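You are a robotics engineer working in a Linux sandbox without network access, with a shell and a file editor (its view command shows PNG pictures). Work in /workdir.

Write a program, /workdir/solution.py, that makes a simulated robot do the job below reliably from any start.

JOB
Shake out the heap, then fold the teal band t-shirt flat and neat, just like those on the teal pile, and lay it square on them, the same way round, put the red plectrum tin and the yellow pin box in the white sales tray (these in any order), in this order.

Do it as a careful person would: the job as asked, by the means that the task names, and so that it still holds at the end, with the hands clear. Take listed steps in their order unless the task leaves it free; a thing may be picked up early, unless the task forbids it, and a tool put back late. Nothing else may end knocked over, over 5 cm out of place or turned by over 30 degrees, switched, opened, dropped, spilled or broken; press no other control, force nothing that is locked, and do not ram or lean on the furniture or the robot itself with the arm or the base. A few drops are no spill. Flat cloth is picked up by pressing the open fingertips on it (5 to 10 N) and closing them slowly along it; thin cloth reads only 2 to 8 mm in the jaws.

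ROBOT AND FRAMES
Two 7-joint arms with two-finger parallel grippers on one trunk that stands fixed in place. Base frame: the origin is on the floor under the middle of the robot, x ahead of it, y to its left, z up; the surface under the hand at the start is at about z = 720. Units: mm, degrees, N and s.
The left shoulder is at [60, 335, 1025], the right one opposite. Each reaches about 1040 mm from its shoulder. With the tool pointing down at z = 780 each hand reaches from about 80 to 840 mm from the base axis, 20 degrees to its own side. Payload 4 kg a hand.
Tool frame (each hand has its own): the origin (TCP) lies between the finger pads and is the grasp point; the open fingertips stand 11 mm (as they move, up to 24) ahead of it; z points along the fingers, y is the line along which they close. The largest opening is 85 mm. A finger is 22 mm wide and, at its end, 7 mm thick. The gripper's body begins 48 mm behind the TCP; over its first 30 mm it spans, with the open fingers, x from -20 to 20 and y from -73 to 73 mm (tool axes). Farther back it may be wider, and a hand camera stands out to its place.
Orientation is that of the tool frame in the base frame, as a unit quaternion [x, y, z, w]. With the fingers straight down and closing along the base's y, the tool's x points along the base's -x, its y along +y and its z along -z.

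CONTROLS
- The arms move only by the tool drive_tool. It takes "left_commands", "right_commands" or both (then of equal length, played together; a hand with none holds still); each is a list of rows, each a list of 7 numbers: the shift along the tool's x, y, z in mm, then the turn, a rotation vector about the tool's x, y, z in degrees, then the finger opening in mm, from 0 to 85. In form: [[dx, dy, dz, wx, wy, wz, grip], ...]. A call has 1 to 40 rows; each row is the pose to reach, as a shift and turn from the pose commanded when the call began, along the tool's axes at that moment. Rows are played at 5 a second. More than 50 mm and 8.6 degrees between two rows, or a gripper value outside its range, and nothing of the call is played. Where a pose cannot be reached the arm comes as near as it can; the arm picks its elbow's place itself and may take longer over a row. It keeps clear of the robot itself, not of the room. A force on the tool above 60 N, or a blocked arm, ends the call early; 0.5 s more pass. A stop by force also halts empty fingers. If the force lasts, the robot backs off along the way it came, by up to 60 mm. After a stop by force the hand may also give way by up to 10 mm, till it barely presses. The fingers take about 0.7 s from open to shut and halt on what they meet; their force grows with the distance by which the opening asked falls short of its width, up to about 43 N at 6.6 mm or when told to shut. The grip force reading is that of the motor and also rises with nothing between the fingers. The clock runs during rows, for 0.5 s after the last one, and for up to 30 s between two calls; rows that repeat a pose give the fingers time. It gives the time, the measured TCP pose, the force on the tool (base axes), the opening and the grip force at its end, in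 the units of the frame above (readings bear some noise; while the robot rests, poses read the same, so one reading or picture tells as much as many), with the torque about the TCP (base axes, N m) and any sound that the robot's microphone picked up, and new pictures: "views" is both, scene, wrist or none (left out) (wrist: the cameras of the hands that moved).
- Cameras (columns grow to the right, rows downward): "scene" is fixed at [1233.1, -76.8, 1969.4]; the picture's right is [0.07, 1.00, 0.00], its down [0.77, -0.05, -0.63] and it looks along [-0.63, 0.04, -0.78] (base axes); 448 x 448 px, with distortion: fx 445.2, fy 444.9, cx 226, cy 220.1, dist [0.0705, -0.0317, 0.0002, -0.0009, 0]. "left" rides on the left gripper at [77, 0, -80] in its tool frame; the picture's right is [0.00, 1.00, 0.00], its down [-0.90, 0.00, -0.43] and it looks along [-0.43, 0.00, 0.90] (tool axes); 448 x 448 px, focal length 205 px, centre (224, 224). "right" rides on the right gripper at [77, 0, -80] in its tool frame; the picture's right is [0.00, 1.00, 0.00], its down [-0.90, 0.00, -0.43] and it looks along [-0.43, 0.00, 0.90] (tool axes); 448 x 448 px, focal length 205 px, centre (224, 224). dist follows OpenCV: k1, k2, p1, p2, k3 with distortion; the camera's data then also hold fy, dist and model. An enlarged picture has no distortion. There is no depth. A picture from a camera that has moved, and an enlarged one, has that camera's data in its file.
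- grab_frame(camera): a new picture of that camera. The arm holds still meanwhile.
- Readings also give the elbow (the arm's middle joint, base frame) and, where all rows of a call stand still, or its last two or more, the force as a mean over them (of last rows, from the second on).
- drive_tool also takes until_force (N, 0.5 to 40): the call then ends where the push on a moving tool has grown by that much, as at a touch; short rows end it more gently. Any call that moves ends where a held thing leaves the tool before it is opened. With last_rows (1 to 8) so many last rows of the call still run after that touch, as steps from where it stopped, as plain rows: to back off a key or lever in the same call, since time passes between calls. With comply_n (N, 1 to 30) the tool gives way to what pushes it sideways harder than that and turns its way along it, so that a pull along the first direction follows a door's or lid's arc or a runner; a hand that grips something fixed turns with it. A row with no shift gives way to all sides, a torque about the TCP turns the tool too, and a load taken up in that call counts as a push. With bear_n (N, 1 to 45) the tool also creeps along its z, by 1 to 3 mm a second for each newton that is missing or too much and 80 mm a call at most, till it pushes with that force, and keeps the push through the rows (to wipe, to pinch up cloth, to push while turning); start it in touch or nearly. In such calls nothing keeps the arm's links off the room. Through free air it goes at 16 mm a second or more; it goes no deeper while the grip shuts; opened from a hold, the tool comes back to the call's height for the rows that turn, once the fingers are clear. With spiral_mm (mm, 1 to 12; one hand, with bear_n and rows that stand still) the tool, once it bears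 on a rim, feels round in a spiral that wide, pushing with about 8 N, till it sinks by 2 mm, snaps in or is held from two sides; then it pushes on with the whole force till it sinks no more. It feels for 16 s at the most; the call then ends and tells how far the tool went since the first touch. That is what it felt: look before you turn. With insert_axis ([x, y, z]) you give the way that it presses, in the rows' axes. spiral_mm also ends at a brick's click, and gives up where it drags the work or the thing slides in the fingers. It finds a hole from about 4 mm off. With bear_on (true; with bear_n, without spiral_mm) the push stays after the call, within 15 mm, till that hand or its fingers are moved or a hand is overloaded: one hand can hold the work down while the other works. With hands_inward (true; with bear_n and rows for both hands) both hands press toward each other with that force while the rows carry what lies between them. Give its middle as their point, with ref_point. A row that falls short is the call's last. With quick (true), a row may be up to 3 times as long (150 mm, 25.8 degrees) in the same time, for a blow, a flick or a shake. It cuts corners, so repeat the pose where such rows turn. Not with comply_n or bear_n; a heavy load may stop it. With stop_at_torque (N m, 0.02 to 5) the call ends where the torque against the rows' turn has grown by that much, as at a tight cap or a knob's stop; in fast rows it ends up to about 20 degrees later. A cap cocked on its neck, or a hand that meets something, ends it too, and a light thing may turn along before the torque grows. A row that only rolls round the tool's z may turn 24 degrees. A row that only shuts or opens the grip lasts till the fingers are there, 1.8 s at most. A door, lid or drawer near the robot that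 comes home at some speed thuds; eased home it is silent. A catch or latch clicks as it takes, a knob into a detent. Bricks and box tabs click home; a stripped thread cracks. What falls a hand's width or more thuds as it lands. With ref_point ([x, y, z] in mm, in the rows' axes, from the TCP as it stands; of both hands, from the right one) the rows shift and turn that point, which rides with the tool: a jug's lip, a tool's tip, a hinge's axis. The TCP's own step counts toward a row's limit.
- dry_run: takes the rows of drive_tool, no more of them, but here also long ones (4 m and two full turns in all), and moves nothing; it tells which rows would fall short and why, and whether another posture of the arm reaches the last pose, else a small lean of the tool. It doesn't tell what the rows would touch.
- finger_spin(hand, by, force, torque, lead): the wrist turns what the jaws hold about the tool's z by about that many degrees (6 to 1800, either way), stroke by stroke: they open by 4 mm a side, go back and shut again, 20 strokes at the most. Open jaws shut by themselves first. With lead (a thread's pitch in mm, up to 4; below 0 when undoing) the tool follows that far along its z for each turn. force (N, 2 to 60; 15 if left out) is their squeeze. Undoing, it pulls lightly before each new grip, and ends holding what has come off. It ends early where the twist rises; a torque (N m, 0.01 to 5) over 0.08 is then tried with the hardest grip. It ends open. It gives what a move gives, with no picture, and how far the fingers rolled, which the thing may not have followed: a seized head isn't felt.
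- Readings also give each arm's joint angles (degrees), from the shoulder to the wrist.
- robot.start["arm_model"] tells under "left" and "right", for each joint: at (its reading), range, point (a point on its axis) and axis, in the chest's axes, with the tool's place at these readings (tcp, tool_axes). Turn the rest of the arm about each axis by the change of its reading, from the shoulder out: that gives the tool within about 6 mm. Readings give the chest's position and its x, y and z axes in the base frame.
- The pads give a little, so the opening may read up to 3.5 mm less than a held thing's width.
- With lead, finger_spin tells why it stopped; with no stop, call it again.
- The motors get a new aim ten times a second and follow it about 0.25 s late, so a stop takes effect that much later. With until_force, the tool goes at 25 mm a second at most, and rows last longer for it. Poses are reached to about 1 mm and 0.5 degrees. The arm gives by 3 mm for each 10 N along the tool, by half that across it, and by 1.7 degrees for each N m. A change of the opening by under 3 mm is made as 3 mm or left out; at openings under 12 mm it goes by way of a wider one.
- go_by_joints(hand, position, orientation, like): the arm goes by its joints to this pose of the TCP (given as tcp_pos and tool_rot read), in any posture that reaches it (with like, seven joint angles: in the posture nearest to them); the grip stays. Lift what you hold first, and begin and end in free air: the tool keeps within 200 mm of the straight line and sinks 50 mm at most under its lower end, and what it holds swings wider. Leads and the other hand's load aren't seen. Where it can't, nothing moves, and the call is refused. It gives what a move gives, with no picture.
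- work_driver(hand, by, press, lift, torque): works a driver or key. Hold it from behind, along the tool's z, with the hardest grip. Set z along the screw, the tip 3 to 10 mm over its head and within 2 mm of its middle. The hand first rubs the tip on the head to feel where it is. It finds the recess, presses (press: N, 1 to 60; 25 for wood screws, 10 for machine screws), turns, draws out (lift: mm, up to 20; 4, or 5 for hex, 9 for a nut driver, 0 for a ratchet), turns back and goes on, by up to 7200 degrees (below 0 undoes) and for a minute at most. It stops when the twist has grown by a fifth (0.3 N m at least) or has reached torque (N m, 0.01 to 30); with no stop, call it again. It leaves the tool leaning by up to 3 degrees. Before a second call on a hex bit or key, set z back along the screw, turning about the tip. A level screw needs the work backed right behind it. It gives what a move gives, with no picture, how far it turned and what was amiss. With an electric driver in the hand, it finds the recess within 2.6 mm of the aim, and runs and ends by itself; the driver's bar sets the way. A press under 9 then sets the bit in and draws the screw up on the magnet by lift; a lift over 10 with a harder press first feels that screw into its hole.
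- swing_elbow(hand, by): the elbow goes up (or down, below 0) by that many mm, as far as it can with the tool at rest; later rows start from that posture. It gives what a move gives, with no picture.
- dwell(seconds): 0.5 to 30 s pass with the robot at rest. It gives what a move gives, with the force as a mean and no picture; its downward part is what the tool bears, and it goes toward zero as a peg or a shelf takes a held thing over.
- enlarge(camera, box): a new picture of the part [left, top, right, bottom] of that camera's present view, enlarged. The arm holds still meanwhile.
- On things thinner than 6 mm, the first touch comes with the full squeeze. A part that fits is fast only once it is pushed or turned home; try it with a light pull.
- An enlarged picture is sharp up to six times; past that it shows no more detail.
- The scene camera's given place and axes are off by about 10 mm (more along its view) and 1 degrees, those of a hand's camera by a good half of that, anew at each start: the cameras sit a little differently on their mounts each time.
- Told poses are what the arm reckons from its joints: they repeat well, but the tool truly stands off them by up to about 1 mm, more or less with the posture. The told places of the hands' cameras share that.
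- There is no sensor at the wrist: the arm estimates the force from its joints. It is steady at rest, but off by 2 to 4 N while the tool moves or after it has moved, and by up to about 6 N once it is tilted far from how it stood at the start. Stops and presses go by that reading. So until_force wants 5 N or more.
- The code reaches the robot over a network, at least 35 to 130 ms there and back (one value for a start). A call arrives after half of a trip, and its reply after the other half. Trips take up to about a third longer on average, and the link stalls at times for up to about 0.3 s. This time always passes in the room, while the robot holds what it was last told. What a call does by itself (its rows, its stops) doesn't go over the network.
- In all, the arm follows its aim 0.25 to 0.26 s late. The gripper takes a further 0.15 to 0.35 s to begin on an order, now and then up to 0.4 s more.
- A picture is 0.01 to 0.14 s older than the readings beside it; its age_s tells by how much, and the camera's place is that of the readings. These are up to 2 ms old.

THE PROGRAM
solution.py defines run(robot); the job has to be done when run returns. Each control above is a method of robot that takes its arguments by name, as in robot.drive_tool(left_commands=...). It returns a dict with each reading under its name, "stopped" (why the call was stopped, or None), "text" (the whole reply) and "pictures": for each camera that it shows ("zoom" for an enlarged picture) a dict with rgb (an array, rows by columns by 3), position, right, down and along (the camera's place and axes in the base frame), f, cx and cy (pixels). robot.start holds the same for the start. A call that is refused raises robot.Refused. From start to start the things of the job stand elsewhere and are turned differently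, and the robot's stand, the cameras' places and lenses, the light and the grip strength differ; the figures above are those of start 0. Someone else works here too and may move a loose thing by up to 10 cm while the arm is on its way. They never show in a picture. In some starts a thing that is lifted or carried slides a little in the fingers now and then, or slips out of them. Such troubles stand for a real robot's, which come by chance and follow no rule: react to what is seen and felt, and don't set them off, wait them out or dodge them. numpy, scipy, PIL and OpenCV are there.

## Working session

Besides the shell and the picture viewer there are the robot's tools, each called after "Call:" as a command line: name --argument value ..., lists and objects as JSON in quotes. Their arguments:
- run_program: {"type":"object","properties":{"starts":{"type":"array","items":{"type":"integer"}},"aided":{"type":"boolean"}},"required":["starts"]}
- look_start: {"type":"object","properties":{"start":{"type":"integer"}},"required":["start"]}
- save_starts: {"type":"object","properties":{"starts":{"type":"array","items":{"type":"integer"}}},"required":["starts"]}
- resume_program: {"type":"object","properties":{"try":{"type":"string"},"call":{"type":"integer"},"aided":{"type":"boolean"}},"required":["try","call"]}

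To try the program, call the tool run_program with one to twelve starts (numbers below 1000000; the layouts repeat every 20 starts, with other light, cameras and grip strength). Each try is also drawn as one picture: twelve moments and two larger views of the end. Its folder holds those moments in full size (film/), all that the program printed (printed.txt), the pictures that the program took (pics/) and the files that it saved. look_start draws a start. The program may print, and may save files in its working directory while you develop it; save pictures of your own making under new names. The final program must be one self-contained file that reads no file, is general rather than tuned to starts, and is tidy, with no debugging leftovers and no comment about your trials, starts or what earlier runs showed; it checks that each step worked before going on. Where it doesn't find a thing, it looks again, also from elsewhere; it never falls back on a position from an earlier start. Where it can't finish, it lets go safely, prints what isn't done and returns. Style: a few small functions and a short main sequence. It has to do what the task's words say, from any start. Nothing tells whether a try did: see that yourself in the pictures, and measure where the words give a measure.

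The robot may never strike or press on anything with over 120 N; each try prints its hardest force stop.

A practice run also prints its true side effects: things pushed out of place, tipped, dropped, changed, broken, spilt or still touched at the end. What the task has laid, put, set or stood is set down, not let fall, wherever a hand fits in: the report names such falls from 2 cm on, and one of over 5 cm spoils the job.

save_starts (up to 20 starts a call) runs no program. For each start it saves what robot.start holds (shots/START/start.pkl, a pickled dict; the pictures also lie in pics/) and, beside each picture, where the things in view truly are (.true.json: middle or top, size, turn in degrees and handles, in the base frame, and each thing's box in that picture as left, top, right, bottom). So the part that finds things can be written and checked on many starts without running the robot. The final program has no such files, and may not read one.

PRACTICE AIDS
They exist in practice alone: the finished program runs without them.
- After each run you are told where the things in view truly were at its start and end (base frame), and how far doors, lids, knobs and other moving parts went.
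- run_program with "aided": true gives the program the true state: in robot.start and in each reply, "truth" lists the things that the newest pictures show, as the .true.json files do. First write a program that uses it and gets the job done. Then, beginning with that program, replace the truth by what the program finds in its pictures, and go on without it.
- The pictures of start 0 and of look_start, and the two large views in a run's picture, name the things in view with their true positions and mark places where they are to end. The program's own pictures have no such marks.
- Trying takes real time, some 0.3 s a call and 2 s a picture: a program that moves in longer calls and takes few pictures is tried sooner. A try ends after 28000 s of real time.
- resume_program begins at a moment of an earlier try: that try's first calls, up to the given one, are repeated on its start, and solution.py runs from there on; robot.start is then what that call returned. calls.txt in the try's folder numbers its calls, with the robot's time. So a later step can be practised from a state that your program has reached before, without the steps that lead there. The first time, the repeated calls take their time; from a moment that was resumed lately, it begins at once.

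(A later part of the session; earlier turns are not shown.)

```bash
cd /workdir && sed -n 520,880p dev/old/solution_045.py
```

```text
    eyes.mount = mount_errors([(a, b, *shared_marks(a, b, Grid(p, 350), table)) for a, b, p in pairs], table)
    for view in wide:
        view.correct(eyes.mount[view.hand])
    bench = Bench(table, *near_edge(wide[2:], heap, pile, table), wide)
    bench.sort_things(heap, pile)
    return bench, heap, pile


# ---------------------------------------------------------------- the shirt's outline

HEM, HALF_WIDTH, COLLAR_TO_PRINT = 420.0, 156.0, 124.0
HALF_SHIRT = np.array([(-1, 0), (-8, 30), (-15, 44), (-1, 60), (31, 128), (85, 250), (171, 198), (161, HALF_WIDTH),
                       (HEM, HALF_WIDTH), (HEM, 0)])
SHIRT = np.vstack([HALF_SHIRT, HALF_SHIRT[-2:0:-1] * [1, -1]])


class Frame:
    """A level frame: places are told by their distance along its axis and to the left of that."""

    def __init__(self, origin, axis):
        self.origin, self.axis, self.left = np.asarray(origin, float), unit(axis), leftward(unit(axis))

    def spot(self, along, side):
        return self.origin + np.multiply.outer(along, self.axis) + np.multiply.outer(side, self.left)

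    def local(self, places):
        return (np.asarray(places)[..., :2] - self.origin) @ np.array([self.axis, self.left]).T


class Outline:
    """The shirt as seen from above."""

    def __init__(self, views, bench, middle, height=3):
        self.grid = Grid(middle, 480, bench.ahead)
        allowed = (bench.depth(self.grid.points) > 0) & (bench.lookup(bench.board, self.grid.points) < 0.5)
        cloth, bare, printed = False, False, []
        for view in views:
            rgb, shown = view.from_above(self.grid, bench.z + height)
            teal = is_teal(rgb) & shown & allowed
            filled = ndimage.binary_fill_holes(morph(teal, cv2.MORPH_CLOSE, 2))
            cloth, bare = cloth | filled, bare | (shown & ~filled)
            light = rgb[..., 0] > 0.9 * np.maximum(rgb[..., 1], rgb[teal, 1].sum() / max(teal.sum(), 1))
            printed.append(self.grid.points[morph(filled & light, cv2.MORPH_OPEN, 1)])
        parts = blobs(morph(cloth & ~bare, cv2.MORPH_OPEN, 1), 5000 / CELL ** 2)
        if not parts:
            raise Trouble("the shirt is not in sight")
        self.mask = min(parts, key=lambda part: np.linalg.norm(self.grid.points[part].mean(axis=0) - middle))
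        self.points, self.print = self.grid.points[self.mask], np.vstack(printed)
        self.print_shows = max(map(len, printed)) * CELL ** 2 > 1200
        self.free = self.points[bench.lookup(bench.gaps, self.points) > 15]
        self.inside = CELL * (ndimage.distance_transform_edt(self.mask) - ndimage.distance_transform_edt(~self.mask))

    def depth_in(self, places):
        return ndimage.map_coordinates(self.inside, np.moveaxis(self.grid.cells(places), -1, 0), order=1, mode="nearest")

    def share_of_flat(self):
        return len(self.points) * CELL ** 2 / cv2.contourArea(SHIRT.astype(np.float32))

    def tip(self, score):
        """The point of the cloth, clear of other things, that scores highest, and the direction from there into the cloth."""
        corner = self.free[np.argmax(score(self.free))]
        return corner, unit(self.points[np.linalg.norm(self.points - corner, axis=1) < 50].mean(axis=0) - corner)

    def hem(self, ahead):
        """How nearly the end from which the cloth runs ahead has the shape of the hem, and the frame at its middle."""
        fits = []
        for turn in range(-20, 21):
            frame = Frame(np.zeros(2), heading(bearing(ahead) + turn))
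            along, side = frame.local(self.points[::3]).T
            end = np.percentile(along, 0.5)
            band = side[along < end + 140]
            low, high = np.percentile(band, [1, 99])
            filled = 3 * len(band) * CELL ** 2 / (140 * max(high - low + 6, 2 * HALF_WIDTH - 20))
            fits.append((filled * min(1, (2 * HALF_WIDTH + 20) / (high - low)), Frame(frame.spot(end, (low + high) / 2), frame.axis)))
        return max(fits, key=lambda fit: fit[0])

    def shirt_frame(self, hem):
        """The frame at the neck, pointing to the hem, in which the flat shirt fits this outline best."""
        rim = np.vstack([np.linspace(a, b, int(np.linalg.norm(b - a) / 8) + 1, endpoint=False)
                         for a, b in zip(SHIRT, np.roll(SHIRT, -1, axis=0))])
        rim = rim[(np.abs(rim[:, 1]) < 170) & (rim[:, 0] < HEM - 30)]

        def placed(p):
            return Frame(p[:2], heading(p[2]))

        fit = np.array([*hem.spot(HEM + 10, 0), bearing(-hem.axis)])
        for slack in (30, 10, 4):
            fit = optimize.least_squares(lambda p: np.arctan(self.depth_in(placed(p).spot(*rim.T)) / slack), fit,
                                         x_scale=[1, 1, 0.3], max_nfev=25).x
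        return placed(fit)

    def edge(self, start, way):
        """The last place on the cloth, going from start along way."""
        places = start + np.outer(np.arange(0, 450.0), way)
        return places[np.argmax(self.depth_in(places) < 0)]

    def reach(self, frame, side, first, last):
        """How far the cloth extends to one side of the frame's axis, between those distances along it."""
        a, b = frame.local(self.points).T
        return (side * b[(first < a) & (a < last)]).max(initial=0)


def box_round(points, axis, play=20):
    """The frame at the middle of the tightest box round the points that lies near axis, and its length and width."""
    boxes = []
    for turn in np.arange(-play, play + 0.1, 0.5):
        frame = Frame(np.zeros(2), heading(bearing(axis) + turn))
        low, high = np.percentile(frame.local(points), [1, 99], axis=0)
        boxes.append((Frame(frame.spot(*(low + high) / 2), frame.axis), (high - low) / 0.98))
    return min(boxes, key=lambda box: box[1].prod())


# ---------------------------------------------------------------- handling cloth

PINCH_WIDTH = 36.0
NOWHERE = np.zeros(2)


class Job:
    """What the steps share: arms, cameras, the table, the places to work on it and the latest sight of the shirt."""

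    def __init__(self, arms):
        self.arms, self.eyes = arms, Eyes(arms)
        self.bench, self.heap, near = survey(arms, self.eyes, arms.robot.start["pictures"])
        self.heap_hand = max(HANDS, key=lambda h: SIDE[h] * (self.heap - near) @ self.bench.left)
        self.pile = Pile(self, OTHER[self.heap_hand], near)
        self.work = work_place(arms, self.bench)
        self.outline = None

    def look(self, middle=None, radius=340, hands=HANDS, height=3):
        middle = self.work.spot(200, 0) if middle is None else middle
        views = look_down(self.eyes, self.bench.above(middle, 0), self.bench.left, radius, hands)
        try:
            self.outline = Outline(views, self.bench, middle, height)
        except Trouble:
            self.outline = Outline([self.eyes.whole(h) for h in hands], self.bench, middle, height)
        return self.outline

    def rest(self, hand):
        return [Pose(self.arms.place(hand) + [0, 0, 60]), rest_pose(self.arms, hand, self.bench.above(self.bench.origin, 0))]

    def withdraw(self):
        """Takes both hands to rest; arms that are in each other's way are first drawn apart, in turn."""
        arms = self.arms
        for _ in range(4):
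            with suppress(Trouble):
                if arms.place("left")[1] > arms.place("right")[1] + 150:
                    arms.move({h: self.rest(h) for h in HANDS})
                    break
            for hand in HANDS:
                with suppress(Trouble):
                    place = arms.place(hand) + [0, 80 * SIDE[hand], 0]
                    arms.move({hand: [Pose(at(place, max(place[2], self.bench.z + 160)), None, arms.pose(hand).lean)]})
        self.ease(HANDS)

    def ease(self, hands):
        """Brings those of these empty hands whose arms have wound themselves up to rest in an easy posture."""
        if twisted := [h for h in hands if self.arms.twisted(h)]:
            with suppress(Trouble):
                self.arms.move({h: self.rest(h) for h in hands})
            for hand in twisted:
                with suppress(Trouble):
                    self.arms.untwist(hand, self.rest(hand)[-1])


def work_place(arms, bench):
    """The frame that leaves the flat shirt the most room and has its ends within easy reach."""
    rim = np.array([(30, 130), (85, 250), (130, 235), (170, 200), (250, 160), (340, 160), (420, 160)])
    rim, grips = np.vstack([rim, rim * [1, -1]]), np.array([(30, 76), (410, 140)])

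    def cost(frame):
        places = frame.spot(*rim.T)
        crowding = np.maximum(0, 45 - bench.lookup(bench.gaps, places)) * (1 + 2 * bench.lookup(bench.board, places))
        spans = np.array([np.linalg.norm(frame.spot(*(grips * [1, SIDE[h]]).T) - arms.shoulder[h][:2], axis=1) for h in HANDS])
        return (np.sqrt(np.mean(crowding ** 2)) + 0.15 * max(0, spans.max() - 720) + 0.5 * max(0, 320 - spans.min())
                + 0.02 * bench.depth(frame.origin))

    return min((Frame(bench.spot(depth, side), bench.ahead) for depth in range(30, 200, 15) for side in range(-150, 151, 10)), key=cost)


def move_both(arms, *stages):
    arms.move({h: [stage[h] for stage in stages] for h in HANDS})


def pinch_pose(job, hand, place, closing, width=PINCH_WIDTH):
    """The pose on the table that closes most nearly along that line, leans least and keeps clear of things."""
    arms, choices = job.arms, []
    for turn in range(-120, 121, 5):
        yaw = arms.easy_yaw(hand, place, closing) + turn
        lean = arms.least_lean(hand, job.bench.above(place, 0), -heading(yaw), most=62, care=1)
        if lean is not None:
            fingers = job.bench.clearance([place + way * (width / 2 + 8) * heading(yaw + 90) for way in (-1, 0, 1)])
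            camera = job.bench.lookup(job.bench.board, np.array([place - 80 * heading(yaw)]))[0]
            cost = abs((turn + 90) % 180 - 90) + 0.7 * np.hypot(*lean) + 4 * max(0, 20 - fingers) + 60 * camera + 0.01 * abs(turn)
            choices.append((cost, Pose(job.bench.above(place, tip_drop(lean)), yaw, lean, width)))
    if not choices:
        raise Trouble(f"the {hand} hand does not reach the cloth")
    return min(choices, key=lambda choice: choice[0])[1]


def pinch(job, poses, thickness=3.0, holding=(), inward=None):
    """Presses the open fingertips on the cloth and closes them slowly along it; the finger toward inward stays put."""
    arms = job.arms
    goals = {h: [Pose(p.place + [0, 0, rise], p.yaw, p.lean, p.grip) for rise in (70, thickness)] for h, p in poses.items()}
    idle = {h: job.rest(h) for h in HANDS if h not in holding and h not in poses}
    if any(SIDE[h] * (arms.place(h) - poses[OTHER[h]].place)[:2] @ job.bench.left < 300 for h in idle):
        arms.move(idle)
    else:
        goals.update(idle)
    arms.move(goals)
    press = dict(bear_n=8, insert_axis=unit(sum(arms.rotation(h).inv().apply([0, 0, -1]) for h in poses)).tolist())
    for _ in range(3):
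        reply = arms.play({h: [arms.pose(h)] * 3 for h in poses}, **press)
        if min(reply[h + "_ft_force"][2] for h in poses) > 3:
            break
    paths = {}
    for hand in poses:
        p = arms.pose(hand)
        closing = heading(p.yaw + 90)
        shift = closing * (0 if inward is None else closing @ inward[hand]) / 2
        openings = [*np.linspace(p.grip, 13, 6)[1:], 0, 0, 0, 0]
        gone = [0, *(p.grip - np.array(openings[:5])), p.grip - 8, p.grip - 4, p.grip - 4]
        paths[hand] = [Pose(p.place + at(k % 2 * heading(p.yaw) + gone[k] * shift, 0), p.yaw, p.lean, opening)
                       for k, opening in enumerate(openings)]
    arms.play(paths, **press)
    check_hold(arms, poses)


def pinch_tips(job, tips, holding=()):
    pinch(job, {h: pinch_pose(job, h, corner + 18 * inward, leftward(inward)) for h, (corner, inward) in tips.items()}, 6, holding)


def check_hold(arms, hands):
    for hand in hands:
        if arms.opening(hand) < 0.8:
            raise Trouble(f"the {hand} hand holds no cloth")


def let_go(job, ways, width=PINCH_WIDTH):
    """Opens the hands and strokes each along its way, then draws it up."""
    goals = {}
    for hand, way in ways.items():
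        p = job.arms.pose(hand)
        goals[hand] = [Pose(grip=width), Pose(), Pose(), Pose(p.place + at(way, 0), None, p.lean, step=12),
                       Pose(p.place + at(way, 75), None, p.lean, step=40)]
    job.arms.move(goals)
    job.ease(ways)


def retry(job, step, times=3):
    """Runs a step that begins with a pinch, again after a fresh look if the fingers come up empty."""
    for left in reversed(range(times)):
        try:
            return step()
        except Trouble:
            if not left:
                raise
            set_down(job)
            job.look()


def set_down(job):
    """Lowers any cloth in the hands onto the table's free part, lets it go and lifts the hands."""
    arms, bench = job.arms, job.bench
    aloft = [h for h in HANDS if arms.grip[h] == 0 and arms.opening(h) > 0.8 and arms.place(h)[2] > bench.z + 80]
    with suppress(Trouble):
        if aloft:
            places = {h: job.work.spot(150, SIDE[h] * 130) for h in aloft}
            arms.move({h: [Pose(at(p, arms.place(h)[2]), step=60), Pose(bench.above(p, 50), step=60)] for h, p in places.items()})
    with suppress(Trouble):
        arms.move({h: [Pose(grip=min(50, arms.opening(h) + 25)), Pose(), Pose(), Pose(arms.place(h) + [0, 0, 70], None, arms.pose(h).lean, step=40)]
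                   for h in HANDS})
    job.withdraw()


# ---------------------------------------------------------------- shaking out

def shake(job, hands, way):
    rests = {h: job.arms.pose(h) for h in hands}
    job.arms.move({h: [Pose(p.place + share * np.asarray(way), None, p.lean) for share in (1, 1, -1, -1, 1, 1, -1, -1, 0, 0)]
                   for h, p in rests.items()})
    check_hold(job.arms, hands)


def take_heap(job):
    """Takes hold of the heap's top, a little lower each time the fingers come up empty."""
    arms, hand = job.arms, job.heap_hand
    for height in (60, 40, 20, 20):
        job.heap = job.look(job.heap, 200, [hand], 45).points.mean(axis=0)
        place = job.bench.above(job.heap, height)
        arms.move({hand: [Pose(place + [0, 0, 90], grip=50), Pose(place)] + [Pose(place - [0, 0, k], grip=0) for k in range(1, 6)]})
        if arms.opening(hand) > 0.8:
            return
    take_side(job, 1)


def take_off_pile(job):
    """Lifts the shirt off the pile and sets it down on the table."""
    arms, hand = job.arms, job.pile.hand
    place = at(job.pile.frame.spot(30, 0), job.pile.top + 30)
    pinch(job, {hand: Pose(place, arms.easy_yaw(hand, place), arms.least_lean(hand, place), PINCH_WIDTH)}, 15)
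    arms.move({hand: [Pose(place + [0, 0, 340], step=50)]})
    job.pile.added = 0
    set_down(job)


def take_side(job, side):
    """Takes hold of the shirt, with the heap's hand, where it reaches farthest toward that hand's side (1) or the other (-1)."""
    hand = job.heap_hand
    way, shoulder = side * SIDE[hand] * job.bench.left - 0.3 * job.bench.ahead, job.arms.shoulder[hand][:2]

    def score(points):
        return points @ way - 3 * np.maximum(0, np.linalg.norm(points - shoulder, axis=1) - 900)

    retry(job, lambda: pinch_tips(job, {hand: job.outline.tip(score)}))


def take_again(job):
    """Finds the shirt on the table, or else fetches it from the pile, and takes hold of it."""
    try:
        job.look()
    except Trouble:
        take_off_pile(job)
        job.look()
    take_side(job, -1)


def take_far_tip(job):
    """Takes hold of the tip that lies farthest off and of that near end which is farther from it: in the end, both sleeves."""
    outline, work = job.outline, job.work
    far = outline.tip(lambda points: work.local(points)[:, 0] + 0.3 * np.abs(work.local(points)[:, 1]))
    ends = {h: outline.tip(lambda points: work.local(points) @ [-0.5, SIDE[h]]) for h in HANDS}
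    hand = max(HANDS, key=lambda h: np.linalg.norm(ends[h][0] - far[0]) + 30 * (h == job.heap_hand))
    pinch_tips(job, {hand: ends[hand], OTHER[hand]: far})


def string_out(job, length, taker):
    """Lifts the shirt by one hand, shakes it and draws it out along the table; the taker then pinches the trailing tip."""
    arms, bench, hand = job.arms, job.bench, job.heap_hand
    middle = Frame(bench.spot(135, (job.work.origin - bench.origin) @ bench.left + 70 * SIDE[hand]), bench.ahead)
    start, end = (middle.spot(0, way * SIDE[hand] * (length / 2 - 20)) for way in (-1, 1))
    lifted = bench.above(start + 0.15 * (end - start), length + 20)
    arms.move({hand: [Pose(arms.place(hand) + [0, 0, 0.4 * length], step=60), Pose(lifted, arms.easy_yaw(hand, lifted), step=80)],
               OTHER[hand]: job.rest(OTHER[hand])})
    shake(job, [hand], [0, 0, 35])
    arms.move({hand: [Pose(at(lifted, bench.z + 0.85 * length), step=60), Pose(bench.above(end, 25), arms.easy_yaw(hand, end), step=60)]})
    check_hold(arms, [hand])
    if taker == hand:
        let_go(job, {hand: NOWHERE})
    outline = job.look(start + 0.2 * (end - start), 230, [taker], 8)
    pinch_tips(job, {taker: outline.tip(lambda points: np.linalg.norm(points - end, axis=1))}, holding=[hand])


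def farthest(job, frame, hand, side, along):
    """That distance along the frame, or less if the hand would not reach so far."""
    while np.linalg.norm(frame.spot(along, SIDE[hand] * side) - job.arms.shoulder[hand][:2]) > 978:
        along -= 3
    return along


def spread(job):
```

```bash
cd /workdir && cat dev/cloth.py
```

```text
# ---------------------------------------------------------------- handling cloth

PINCH_WIDTH, FULL_REACH = 36.0, 978.0
NOWHERE = np.zeros(2)


class Job:
    """What the steps share: arms, cameras, table, work place and the latest sight of the shirt.

    Where only one hand reaches the far end of the work place, that is the far hand."""

    def __init__(self, arms):
        self.arms, self.eyes = arms, Eyes(arms)
        self.bench, self.heap, near = survey(arms, self.eyes, arms.robot.start["pictures"])
        self.heap_hand = max(HANDS, key=lambda h: SIDE[h] * (self.heap - near) @ self.bench.left)
        self.pile = Pile(self, OTHER[self.heap_hand], near)
        self.work = work_place(arms, self.bench, 0)
        self.far_hand = next((OTHER[h] for h in HANDS if farthest(self, self.work, h, 140, HEM) < HEM - 100), None)
        if self.far_hand:
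            self.work = work_place(arms, self.bench, -20 * SIDE[self.far_hand])
        self.outline = None

    def look(self, middle=None, radius=340, hands=HANDS, height=3):
        middle = self.work.spot(200, 0) if middle is None else middle
        views = look_down(self.eyes, self.bench.above(middle, 0), self.bench.left, radius, hands)
        try:
            self.outline = Outline(views, self.bench, middle, height)
        except Trouble:
            self.outline = Outline([self.eyes.whole(h) for h in hands], self.bench, middle, height)
        return self.outline

    def rest(self, hand):
        return [Pose(self.arms.place(hand) + [0, 0, 60]), rest_pose(self.arms, hand, self.bench.above(self.bench.origin, 0))]

    def withdraw(self):
        """Takes both hands to rest; arms that are in each other's way are first drawn apart, in turn."""
        arms = self.arms
        for _ in range(4):
            with suppress(Trouble):
                if arms.place("left")[1] > arms.place("right")[1] + 150:
                    arms.move({h: self.rest(h) for h in HANDS})
                    break
            for hand in HANDS:
                with suppress(Trouble):
                    place = arms.place(hand) + [0, 80 * SIDE[hand], 0]
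                    arms.move({hand: [Pose(at(place, max(place[2], self.bench.z + 160)), None, arms.pose(hand).lean)]})
        self.ease(HANDS)

    def ease(self, hands):
        """Brings those of these empty hands whose arms have wound themselves up to rest in an easy posture."""
        if twisted := [h for h in hands if self.arms.twisted(h)]:
            with suppress(Trouble):
                self.arms.move({h: self.rest(h) for h in hands})
            for hand in twisted:
                with suppress(Trouble):
                    self.arms.untwist(hand, self.rest(hand)[-1])


def work_place(arms, bench, turn):
    """The frame, turned so from the table's, that leaves the flat shirt the most room and has its ends within easy reach."""
    rim = np.array([(30, 130), (85, 250), (130, 235), (170, 200), (250, 160), (340, 160), (420, 160)])
    rim, grips = np.vstack([rim, rim * [1, -1]]), np.array([(30, 76), (410, 140)])
    body = np.array(list(product(range(200, 420, 10), range(-140, 141, 20))))

    def cost(frame):
        places = frame.spot(*rim.T)
        crowding = np.maximum(0, 45 - bench.lookup(bench.gaps, places)) * (1 + 2 * bench.lookup(bench.board, places))
        spans = np.array([np.linalg.norm(frame.spot(*(grips * [1, SIDE[h]]).T) - arms.shoulder[h][:2], axis=1) for h in HANDS])
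        return (np.sqrt(np.mean(crowding ** 2)) + 0.15 * max(0, spans.max() - 720) + 0.5 * max(0, 320 - abs(turn) - spans.min())
                + 0.02 * bench.depth(frame.origin) + 4 * bench.lookup(bench.things, frame.spot(*body.T)).sum())

    axis = heading(bearing(bench.ahead) + turn)
    return min((Frame(bench.spot(depth, side), axis) for depth in range(30, 200, 15) for side in range(-150, 151, 10)), key=cost)


def farthest(job, frame, hand, side, along):
    """That distance along the frame, or less if the hand would not reach so far."""
    shoulder = frame.local(job.arms.shoulder[hand])
    reach = shoulder[0] + np.sqrt(max(0, FULL_REACH ** 2 - (SIDE[hand] * side - shoulder[1]) ** 2))
    return min(along, reach - 1.5)


def nearest(job, frame, side, along):
    """That distance along the frame, or more if a hand, that far to either side, would come too near a shoulder."""
    shoulders = frame.local([job.arms.shoulder[h] for h in HANDS])
    return max(along, *(a + np.sqrt(max(0, 215 ** 2 - (abs(b) - side) ** 2)) for a, b in shoulders))


def move_both(arms, *stages):
    arms.move({h: [stage[h] for stage in stages] for h in HANDS})


def pinch_pose(job, hand, place, closing, width=PINCH_WIDTH):
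    """The pose on the table that closes most nearly along that line, leans least and keeps clear of things."""
    arms, choices = job.arms, []
    for turn in range(-120, 121, 5):
        yaw = arms.easy_yaw(hand, place, closing) + turn
        lean = arms.least_lean(hand, job.bench.above(place, 0), -heading(yaw), most=62, care=1)
        if lean is not None:
            fingers = job.bench.clearance([place + way * (width / 2 + 8) * heading(yaw + 90) for way in (-1, 0, 1)])
            camera = job.bench.lookup(job.bench.board, np.array([place - 80 * heading(yaw)]))[0]
            cost = abs((turn + 90) % 180 - 90) + 0.7 * np.hypot(*lean) + 4 * max(0, 20 - fingers) + 60 * camera + 0.01 * abs(turn)
            choices.append((cost, Pose(job.bench.above(place, tip_drop(lean)), yaw, lean, width)))
    if not choices:
        raise Trouble(f"the {hand} hand does not reach the cloth")
    return min(choices, key=lambda choice: choice[0])[1]


def pinch(job, poses, thickness=3.0, holding=(), inward=None):
    """Presses the open fingertips on the cloth and closes them slowly along it; the finger toward inward stays put."""
    arms = job.arms
    goals = {h: [Pose(p.place + [0, 0, rise], p.yaw, p.lean, p.grip) for rise in (70, thickness)] for h, p in poses.items()}
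    idle = {h: job.rest(h) for h in HANDS if h not in holding and h not in poses}
    if any(SIDE[h] * (arms.place(h) - poses[OTHER[h]].place)[:2] @ job.bench.left < 300 for h in idle):
        arms.move(idle)
    else:
        goals.update(idle)
    arms.move(goals)
    press = dict(bear_n=8, insert_axis=unit(sum(arms.rotation(h).inv().apply([0, 0, -1]) for h in poses)).tolist())
    for _ in range(3):
        reply = arms.play({h: [arms.pose(h)] * 3 for h in poses}, **press)
        if min(reply[h + "_ft_force"][2] for h in poses) > 3:
            break
    paths = {}
    for hand in poses:
        p = arms.pose(hand)
        closing = heading(p.yaw + 90)
        shift = closing * (0 if inward is None else closing @ inward[hand]) / 2
        openings = [*np.linspace(p.grip, 13, 6)[1:], 0, 0, 0, 0]
        gone = [0, *(p.grip - np.array(openings[:5])), p.grip - 8, p.grip - 4, p.grip - 4]
        paths[hand] = [Pose(p.place + at(k % 2 * heading(p.yaw) + gone[k] * shift, 0), p.yaw, p.lean, opening)
                       for k, opening in enumerate(openings)]
    arms.play(paths, **press)
    check_hold(arms, poses)


def pinch_tips(job, tips, holding=()):
    pinch(job, {h: pinch_pose(job, h, corner + 18 * inward, leftward(inward)) for h, (corner, inward) in tips.items()}, 6, holding)


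def check_hold(arms, hands):
    for hand in hands:
        if arms.opening(hand) < 0.8:
            raise Trouble(f"the {hand} hand holds no cloth")


def let_go(job, ways, width=PINCH_WIDTH):
    """Opens the hands and strokes each along its way, then draws it up."""
    goals = {}
    for hand, way in ways.items():
        p = job.arms.pose(hand)
        goals[hand] = [Pose(grip=width), Pose(), Pose(), Pose(p.place + at(way, 0), None, p.lean, step=12),
                       Pose(p.place + at(way, 75), None, p.lean, step=40)]
    job.arms.move(goals)
    job.ease(ways)


def retry(job, step, times=3):
    """Runs a step that begins with a pinch, again after a fresh look if the fingers come up empty."""
    for left in reversed(range(times)):
        try:
            return step()
        except Trouble:
            if not left:
                raise
            set_down(job)
            job.look()


def set_down(job):
    """Lowers any cloth in the hands onto the table's free part, lets it go and lifts the hands."""
    arms, bench = job.arms, job.bench
    aloft = [h for h in HANDS if arms.grip[h] == 0 and arms.opening(h) > 0.8 and arms.place(h)[2] > bench.z + 80]
    with suppress(Trouble):
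        if aloft:
            places = {h: job.work.spot(150, SIDE[h] * 130) for h in aloft}
            arms.move({h: [Pose(at(p, arms.place(h)[2]), step=60), Pose(bench.above(p, 50), step=60)] for h, p in places.items()})
    with suppress(Trouble):
        arms.move({h: [Pose(grip=min(50, arms.opening(h) + 25)), Pose(), Pose(), Pose(arms.place(h) + [0, 0, 70], None, arms.pose(h).lean, step=40)]
                   for h in HANDS})
    job.withdraw()


# ---------------------------------------------------------------- shaking out

def shake(job, hands, way):
    rests = {h: job.arms.pose(h) for h in hands}
    job.arms.move({h: [Pose(p.place + share * np.asarray(way), None, p.lean) for share in (1, 1, -1, -1, 1, 1, -1, -1, 0, 0)]
                   for h, p in rests.items()})
    check_hold(job.arms, hands)


def take_heap(job):
    """Takes hold of the heap's top, a little lower each time the fingers come up empty."""
    arms, hand = job.arms, job.heap_hand
    for height in (60, 40, 20, 20):
        job.heap = job.look(job.heap, 200, [hand], 45).points.mean(axis=0)
        place = job.bench.above(job.heap, height)
        arms.move({hand: [Pose(place + [0, 0, 90], grip=50), Pose(place)] + [Pose(place - [0, 0, k], grip=0) for k in range(1, 6)]})
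        if arms.opening(hand) > 0.8:
            return
    take_side(job, 1)


def take_off_pile(job):
    """Lifts the shirt off the pile and sets it down on the table."""
    arms, hand = job.arms, job.pile.hand
    place = at(job.pile.frame.spot(30, 0), job.pile.top + 30)
    pinch(job, {hand: Pose(place, arms.easy_yaw(hand, place), arms.least_lean(hand, place), PINCH_WIDTH)}, 15)
    arms.move({hand: [Pose(place + [0, 0, 340], step=50)]})
    job.pile.added = 0
    set_down(job)


def take_side(job, side):
    """Takes hold of the shirt, with the heap's hand, where it reaches farthest toward that hand's side (1) or the other (-1)."""
    hand = job.heap_hand
    way, shoulder = side * SIDE[hand] * job.bench.left - 0.3 * job.bench.ahead, job.arms.shoulder[hand][:2]

    def score(points):
        return points @ way - 3 * np.maximum(0, np.linalg.norm(points - shoulder, axis=1) - 900)

    retry(job, lambda: pinch_tips(job, {hand: job.outline.tip(score)}))


def take_again(job):
    """Finds the shirt on the table, or else fetches it from the pile, and takes hold of it."""
    try:
        job.look()
    except Trouble:
        take_off_pile(job)
        job.look()
    take_side(job, -1)


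def take_far_tip(job):
    """Takes hold of the tip that lies farthest off and of that near end which is farther from it: in the end, both sleeves."""
    outline, work = job.outline, job.work
    far = outline.tip(lambda points: work.local(points)[:, 0] + 0.3 * np.abs(work.local(points)[:, 1]))
    ends = {h: outline.tip(lambda points: work.local(points) @ [-0.5, SIDE[h]]) for h in HANDS}
    hand = max(HANDS, key=lambda h: np.linalg.norm(ends[h][0] - far[0]) + 30 * (h == job.heap_hand))
    pinch_tips(job, {hand: ends[hand], OTHER[hand]: far})


def string_out(job, length, taker):
    """Lifts the shirt by one hand, shakes it and draws it out along the table; the taker then pinches the trailing tip."""
    arms, bench, hand = job.arms, job.bench, job.heap_hand
    middle = Frame(bench.spot(135, (job.work.origin - bench.origin) @ bench.left + 70 * SIDE[hand]), bench.ahead)
    while np.linalg.norm(middle.spot(0, -SIDE[hand] * (length / 2 - 20)) - arms.shoulder[hand][:2]) > 910:
        middle.origin = middle.spot(0, 10 * SIDE[hand])
    start, end = (middle.spot(0, way * SIDE[hand] * (length / 2 - 20)) for way in (-1, 1))
    lifted = bench.above(start + 0.15 * (end - start), length + 20)
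    arms.move({hand: [Pose(arms.place(hand) + [0, 0, 0.4 * length], step=60), Pose(lifted, arms.easy_yaw(hand, lifted), step=80)],
               OTHER[hand]: job.rest(OTHER[hand])})
    shake(job, [hand], [0, 0, 35])
    arms.move({hand: [Pose(at(lifted, bench.z + 0.85 * length), step=60), Pose(bench.above(end, 25), arms.easy_yaw(hand, end), step=60)]})
    check_hold(arms, [hand])
    if taker == hand:
        let_go(job, {hand: NOWHERE})
    outline = job.look(start + 0.2 * (end - start), 230, [taker], 8)
    pinch_tips(job, {taker: outline.tip(lambda points: np.linalg.norm(points - end, axis=1))}, holding=[hand])


def spread(job):
    """Lifts the shirt stretched between both hands, shakes it and draws it onto the table, toward the robot."""
    arms, bench, work = job.arms, job.bench, job.work
    half = 0.49 * np.linalg.norm(arms.place("left")[:2] - arms.place("right")[:2])
    near, far = max(40, 320 - work.origin @ work.axis), min(farthest(job, work, h, half, 455) for h in HANDS)

    def both(along, height):
        places = {h: bench.above(work.spot(along, SIDE[h] * half), height) for h in HANDS}
        return {h: Pose(p, arms.easy_yaw(h, p, work.left), -15 * SIDE[h] * work.left, step=60) for h, p in places.items()}

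    move_both(arms, {h: Pose(arms.place(h) + [0, 0, 150], step=50) for h in HANDS}, both(150, 400))
    shake(job, HANDS, at(45 * work.axis, 0))
    move_both(arms, both(far, 370), both(far, 330), both(near, 60))
    check_hold(arms, HANDS)
    let_go(job, {h: NOWHERE for h in HANDS})


def lift_by_hem(job, hem, crosswise=1):
    """Pinches the hem's corners and lifts them. Gives a function for the hands' poses with the hem across any frame."""
    arms, poses = job.arms, {}
    for hand in HANDS:
        side = crosswise * SIDE[hand]
        corner, _ = job.outline.tip(lambda points: hem.local(points) @ [-1, -side] - 1000 * (hem.local(points)[:, 0] > 120))
        poses[hand] = pinch_pose(job, hand, corner + 15 * hem.axis + 16 * side * hem.left, hem.left)
    pinch(job, poses)
    line = arms.place("left")[:2] - arms.place("right")[:2]

    def both(frame, along, height, step=60):
        places = {h: frame.spot(along, SIDE[h] * (np.linalg.norm(line) / 2 + 3)) for h in HANDS}
        turn = wrap(bearing(frame.left) - bearing(line))
        return {h: Pose(job.bench.above(place, height), poses[h].yaw + turn, step=step) for h, place in places.items()}

    move_both(arms, {h: Pose(arms.place(h) + at(60 * hem.axis, 120), step=50) for h in HANDS})
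    return both


def lay_from_hem(job, hem, crosswise=1):
    """Lifts the shirt by the corners of its hem, shakes it and draws it onto the table again, over the near edge."""
    arms, work, both = job.arms, job.work, partial(lift_by_hem(job, hem, crosswise), job.work)
    half, edge = np.linalg.norm(arms.place("left") - arms.place("right")) / 2 + 3, -job.bench.depth(work.origin)
    near = nearest(job, work, half, max(edge - 60, 265 - work.origin @ work.axis))
    far = min(farthest(job, work, h, half, HEM - 12) for h in HANDS)
    low = 240 if near < edge - 20 else 400
    move_both(arms, both(120, 480))
    shake(job, HANDS, [0, 0, 30])
    move_both(arms, both(near, 480, 40), *[both(near, 480)] * 2, both(near, low, 50), both(near + 180, 0.55 * low, 40))
    if job.far_hand:
        lay_by_far_hand(job, half, far)
    else:
        move_both(arms, both(far - 60, 50, 40), both(far, 18, 25))
        check_hold(arms, HANDS)
        let_go(job, {h: NOWHERE for h in HANDS})


def lay_by_far_hand(job, half, far):
    """Ends the laying: the far hand takes its corner all the way, then fetches the one that the other has to leave at far."""
    arms, hand, work = job.arms, job.far_hand, job.work

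    def to(along, side, height):
        return Pose(job.bench.above(work.spot(along, SIDE[hand] * side), height), step=30)

    gap = np.sqrt(4 * half ** 2 - (HEM - far) ** 2)
    arms.move({hand: [to(far, half, 130), to(HEM, half, 18)], OTHER[hand]: [to(far, -half, 130), to(far, half - gap, 18)]})
    check_hold(arms, HANDS)
    let_go(job, {h: NOWHERE for h in HANDS})
    corner, _ = job.look().tip(lambda points: work.local(points) @ [1, -SIDE[hand]])
    pinch(job, {hand: pinch_pose(job, hand, corner - 15 * work.axis + 16 * SIDE[hand] * work.left, work.left)})
    arms.move({hand: [Pose(arms.place(hand) + [0, 0, 35], step=30), to(HEM, -half, 35), to(HEM, -half, 18)]})
    check_hold(arms, [hand])
    let_go(job, {hand: NOWHERE})


def turn_round(job, hem):
    """Lays the shirt on its other face: a quarter turn by the hem, a change of hands, and another quarter turn."""
    across = Frame(job.work.spot(165, 0), -SIDE[job.heap_hand] * job.work.left)
    both = partial(lift_by_hem(job, hem), across)
    move_both(job.arms, both(-100, 480), *[both(-100, 480)] * 2, both(-100, 290, 40), both(80, 50, 40), both(140, 18, 25))
    check_hold(job.arms, HANDS)
    let_go(job, {h: NOWHERE for h in HANDS})
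    lay_from_hem(job, job.look().hem(-across.axis)[1], -1)


def lies_flat(outline, frame):
    """Whether the outline nowhere falls much short of the flat shirt's at collar, sides and hem."""
    spots = np.array([(-1, 0), (-8, 40), (0, 60), (15, 94), *[(a, HALF_WIDTH) for a in (190, 260, 330)], *[(HEM - 10, b) for b in (0, 50, 100)]])
    return outline.depth_in(frame.spot(*np.vstack([spots, spots * [1, -1]]).T)).min() > -14


def shake_out(job, length):
    """From a hold by one hand: works along to two opposite tips of the shirt and spreads it between them."""
    string_out(job, length, job.heap_hand)
    string_out(job, 540, OTHER[job.heap_hand])
    spread(job)


def lay_flat(job):
    """Lays the spread shirt flat on its print, collar toward the robot. Gives its frame."""
    laid = spreads = 0
    for _ in range(10):
        outline = job.look()
        likeness, hem = outline.hem(-job.work.axis)
        if likeness > 0.95 and not outline.print_shows and lies_flat(outline, frame := outline.shirt_frame(hem)):
            return frame
        if likeness < 0.95 or outline.share_of_flat() < 0.55 + 0.25 * laid:
            if spreads == 3:
                break
            take_far_tip(job)
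            spread(job)
            laid, spreads = 0, spreads + 1
        elif outline.print_shows:
            turn_round(job, hem)
            laid = 1
        else:
            lay_from_hem(job, hem)
            laid += 1
    raise Trouble("the shirt would not lie flat on its print")


# ---------------------------------------------------------------- folding

def turn_over(job, targets, height, rise, tilt=0):
    """Carries pinched edges in an arc to that height over their targets, and strokes them flat in letting go."""
    arms, goals, ways = job.arms, {}, {}
    for hand, target in targets.items():
        p = arms.pose(hand)
        lean = arms.complete(hand, Pose(job.bench.above(target, height), None, p.lean - tilt * unit(target - p.place[:2])), p).lean
        travel = job.bench.above(target, height + tip_drop(lean)) - p.place
        ways[hand] = unit(travel[:2])
        goals[hand] = [Pose(p.place + at(travel[:2] * (1 - np.cos(a)) / 2, rise * np.sin(a) + travel[2] * np.sin(a / 2)),
                            p.yaw, p.lean - tilt * a / np.pi * ways[hand], step=40) for a in np.linspace(0, np.pi, 9)[1:]]
    arms.move(goals)
    check_hold(arms, targets)
    let_go(job, {h: 30 * way for h, way in ways.items()}, 24)


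def pinch_sides(job, frame, places, sides):
    """Pinches the shirt's edges at these places on these sides, or further in where things lie close. Gives where, in the frame."""
    poses = {}
    for hand, place in places.items():
        outward = sides[hand] * frame.left
        while job.bench.clearance(place + 12 * outward) < 18 and (place - frame.origin) @ outward > 150:
            place = place - 5 * outward
        poses[hand] = pinch_pose(job, hand, place - 14 * outward, outward)
    pinch(job, poses, 6, inward={h: -side * frame.left for h, side in sides.items()})
    return {h: frame.local(job.arms.place(h)) * [1, side] for h, side in sides.items()}


def fold_corners(job, frame, half, sides):
    """Folds the sides in at the hem; sides tells which one each hand takes."""
    places = {h: job.outline.edge(frame.spot(farthest(job, frame, h, 30, 390), 0), side * frame.left) for h, side in sides.items()}
    for hand, (along, out) in pinch_sides(job, frame, places, sides).items():
        turn_over(job, {hand: frame.spot(along - 5, sides[hand] * (2 * half - max(out, 126) + 6))}, 22, 30)
        job.arms.move({hand: job.rest(hand)})


def fold_sleeves(job, frame, half, sides):
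    """Draws the sleeves out straight and folds them in."""
    tips = {h: job.outline.tip(lambda points: frame.local(points) @ [0, side])[0] for h, side in sides.items()}
    held = {h: (along, max(out, 160)) for h, (along, out) in pinch_sides(job, frame, tips, sides).items()}
    job.arms.move({h: [Pose(job.arms.place(h) + [0, 0, 15]), Pose(job.bench.above(frame.spot(along, sides[h] * (out + 8)), 20), step=15)]
                   for h, (along, out) in held.items()})
    check_hold(job.arms, sides)
    for hand, (along, out) in held.items():
        turn_over(job, {hand: frame.spot(along - 20, sides[hand] * (2 * half - out + 13))}, 27, 0.8 * (out - half) - 23)
        job.arms.move({hand: job.rest(hand)})


def fold_sides(job, frame, half):
    """Folds both sides in, at the hem and then at the sleeves, again where they are seen to lie out still."""
    for _ in range(9 if job.far_hand else 7):
        corners, sleeves = ({job.far_hand or h: SIDE[h] for h in HANDS if job.outline.reach(frame, SIDE[h], *part) > half + play}
                            for part, play in (((385, 430), 20), ((40, 170), 40)))
        if not corners and not sleeves:
            return
        try:
            fold_corners(job, frame, half, corners) if corners else fold_sleeves(job, frame, half, sleeves)
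        except Trouble as trouble:
            print(f"Trying again, as {trouble}.")
            set_down(job)
        job.look(height=10)
    raise Trouble("the sides would not stay folded")


def draw_nearer(job, strip, poses, end):
    """Draws the pinched strip toward the robot if the fold's end is far off; where there is no room for that, by lifting it.

    Gives how far the hem has come."""
    arms = job.arms
    span = max(np.linalg.norm(strip.spot(HEM - 60, SIDE[h] * 150) - arms.shoulder[h][:2]) for h in HANDS)
    room = min(strip.origin @ strip.axis - 330, strip.local(arms.place("left"))[0] - nearest(job, strip, 79, -HEM))
    pull = max(0, min(span - 630, 170, room))
    lack = max(0, end - pull - min(farthest(job, strip, h, 85, 2 * HEM) - 35 for h in HANDS))
    heights = [20 * np.sqrt(lack), min(20 * np.sqrt(lack), 150)] if lack else [6]
    arms.move({h: [Pose(arms.place(h) - at(pull * strip.axis, -height), p.yaw, p.lean, step=25) for height in heights]
               for h, p in poses.items()})
    return pull + lack


def fold_in_half(job, frame, length):
    """Folds the collar over onto the hem."""
    arms, outline, poses = job.arms, job.outline, {}
    ends = [np.mean([outline.edge(frame.spot(along, 0), side * frame.left) for side in (1, -1)], axis=0) for along in (60, 380)]
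    strip = Frame(ends[0], ends[1] - ends[0])
    for hand in HANDS:
        place = outline.edge(strip.spot(0, SIDE[hand] * 79), -strip.axis) + 14 * strip.axis
        lean = -15 * SIDE[hand] * strip.left
        poses[hand] = Pose(job.bench.above(place, tip_drop(lean)), bearing(strip.axis) + SIDE[hand] * 270, lean, 40)
    pinch(job, poses, 6, inward={h: strip.axis for h in HANDS})
    held = {h: strip.local(arms.place(h)) for h in HANDS}
    end = np.mean([along for along, _ in held.values()]) + 2 * (length - 8)
    end -= draw_nearer(job, strip, poses, end)
    turn_over(job, {h: strip.spot(end, side + 6 * SIDE[h]) for h, (_, side) in held.items()}, 22, 65, 20)
    return Frame(strip.spot(end + 45 - length / 2, 0), strip.axis)


def find_packet(job, guess):
    """The frame and size of the folded shirt."""
    return box_round(job.look(guess.origin, 200, height=14).points, guess.axis)


def untidiness(outline, packet, size, model):
    """The packet's worst fault, as a share of what is allowed: in size, squareness, things sticking out, place of the collar."""
    if not outline.print_shows:
        return np.inf
    spots, printed = packet.local(outline.points), packet.local(outline.print)
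    top = printed[printed[:, 0] > np.percentile(printed[:, 0], 98) - 35].mean(axis=0)
    collar = spots[np.abs(spots[:, 1]) < 40, 0].max() - top[0]
    return max(np.abs(size - model - [8, 4]).max() / 22, (1 - len(spots) * CELL ** 2 / size.prod()) / 0.09,
               (np.abs(spots[:, 1]).max() - size[1] / 2) / 15, abs(top[1]) / 22, (COLLAR_TO_PRINT - collar) / 20)


def fold(job, frame, allowed):
    """Folds the flat shirt to the size of those on the pile. Gives its frame and size."""
    length, width = job.pile.size
    fold_sides(job, frame, width / 2 - 4)
    packet, size = find_packet(job, retry(job, lambda: fold_in_half(job, frame, length), 2))
    print(f"The folded shirt measures {size[0]:.0f} x {size[1]:.0f} mm, those on the pile {length:.0f} x {width:.0f} mm.")
    if untidiness(job.outline, packet, size, job.pile.size) > allowed:
        raise Trouble("the folded shirt is not like those on the pile")
    return packet, size


def carry(job, packet, size, goal, top):
    """Takes the folded shirt by both sides near the collar and lays it down at goal, folded edge first."""
    arms, along, fold, width, poses = job.arms, 132 - size[0] / 2, -size[0] / 2, size[1] / 2 - 42, {}
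    for hand in HANDS:
        lean = -15 * SIDE[hand] * packet.left + 10 * packet.axis
        place = packet.spot(along, SIDE[hand] * (46 + width / 2))
        poses[hand] = Pose(job.bench.above(place, tip_drop(lean)), bearing(packet.axis) + 180 * SIDE[hand], lean, width)
    pinch(job, poses, 10, inward={h: -SIDE[h] * packet.left for h in HANDS})
    half, hang = np.linalg.norm(arms.place("left") - arms.place("right")) / 2 + 3, along - fold

    def both(frame, along, z, pitch, step=30):
        places = {h: frame.spot(along, SIDE[h] * half) for h in HANDS}
        pitch = min(pitch, max(10, min(np.linalg.norm(p - arms.shoulder[h][:2]) for h, p in places.items()) / 4 - 100))
        return {h: Pose(at(p, z), bearing(frame.axis) + 180 * SIDE[h], pitch * frame.axis - 15 * SIDE[h] * frame.left, step=step)
                for h, p in places.items()}

    high = top + hang + 45
    move_both(arms, *[both(packet, fold + hang * np.cos(a), job.bench.z + 12 + (hang - 10) * np.sin(a), 10 + 25 * a)
                      for a in np.radians([20, 45, 70, 90])],
              both(packet, fold, high, 50), both(goal, fold + 5, high, 50, 45), *[both(goal, fold + 5, high, 50)] * 2)
    check_hold(arms, HANDS)
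    move_both(arms, *[both(goal, fold + 5 + (hang - 5) * np.sin(a), top + 14 + (hang - 20) * np.cos(a) ** 1.3, 50 - 18 * a, 20)
                      for a in np.radians([0, 15, 35, 60, 89])])
    check_hold(arms, HANDS)
    let_go(job, {h: at(30 * SIDE[h] * goal.left, 0)[:2] for h in HANDS}, 26)
```

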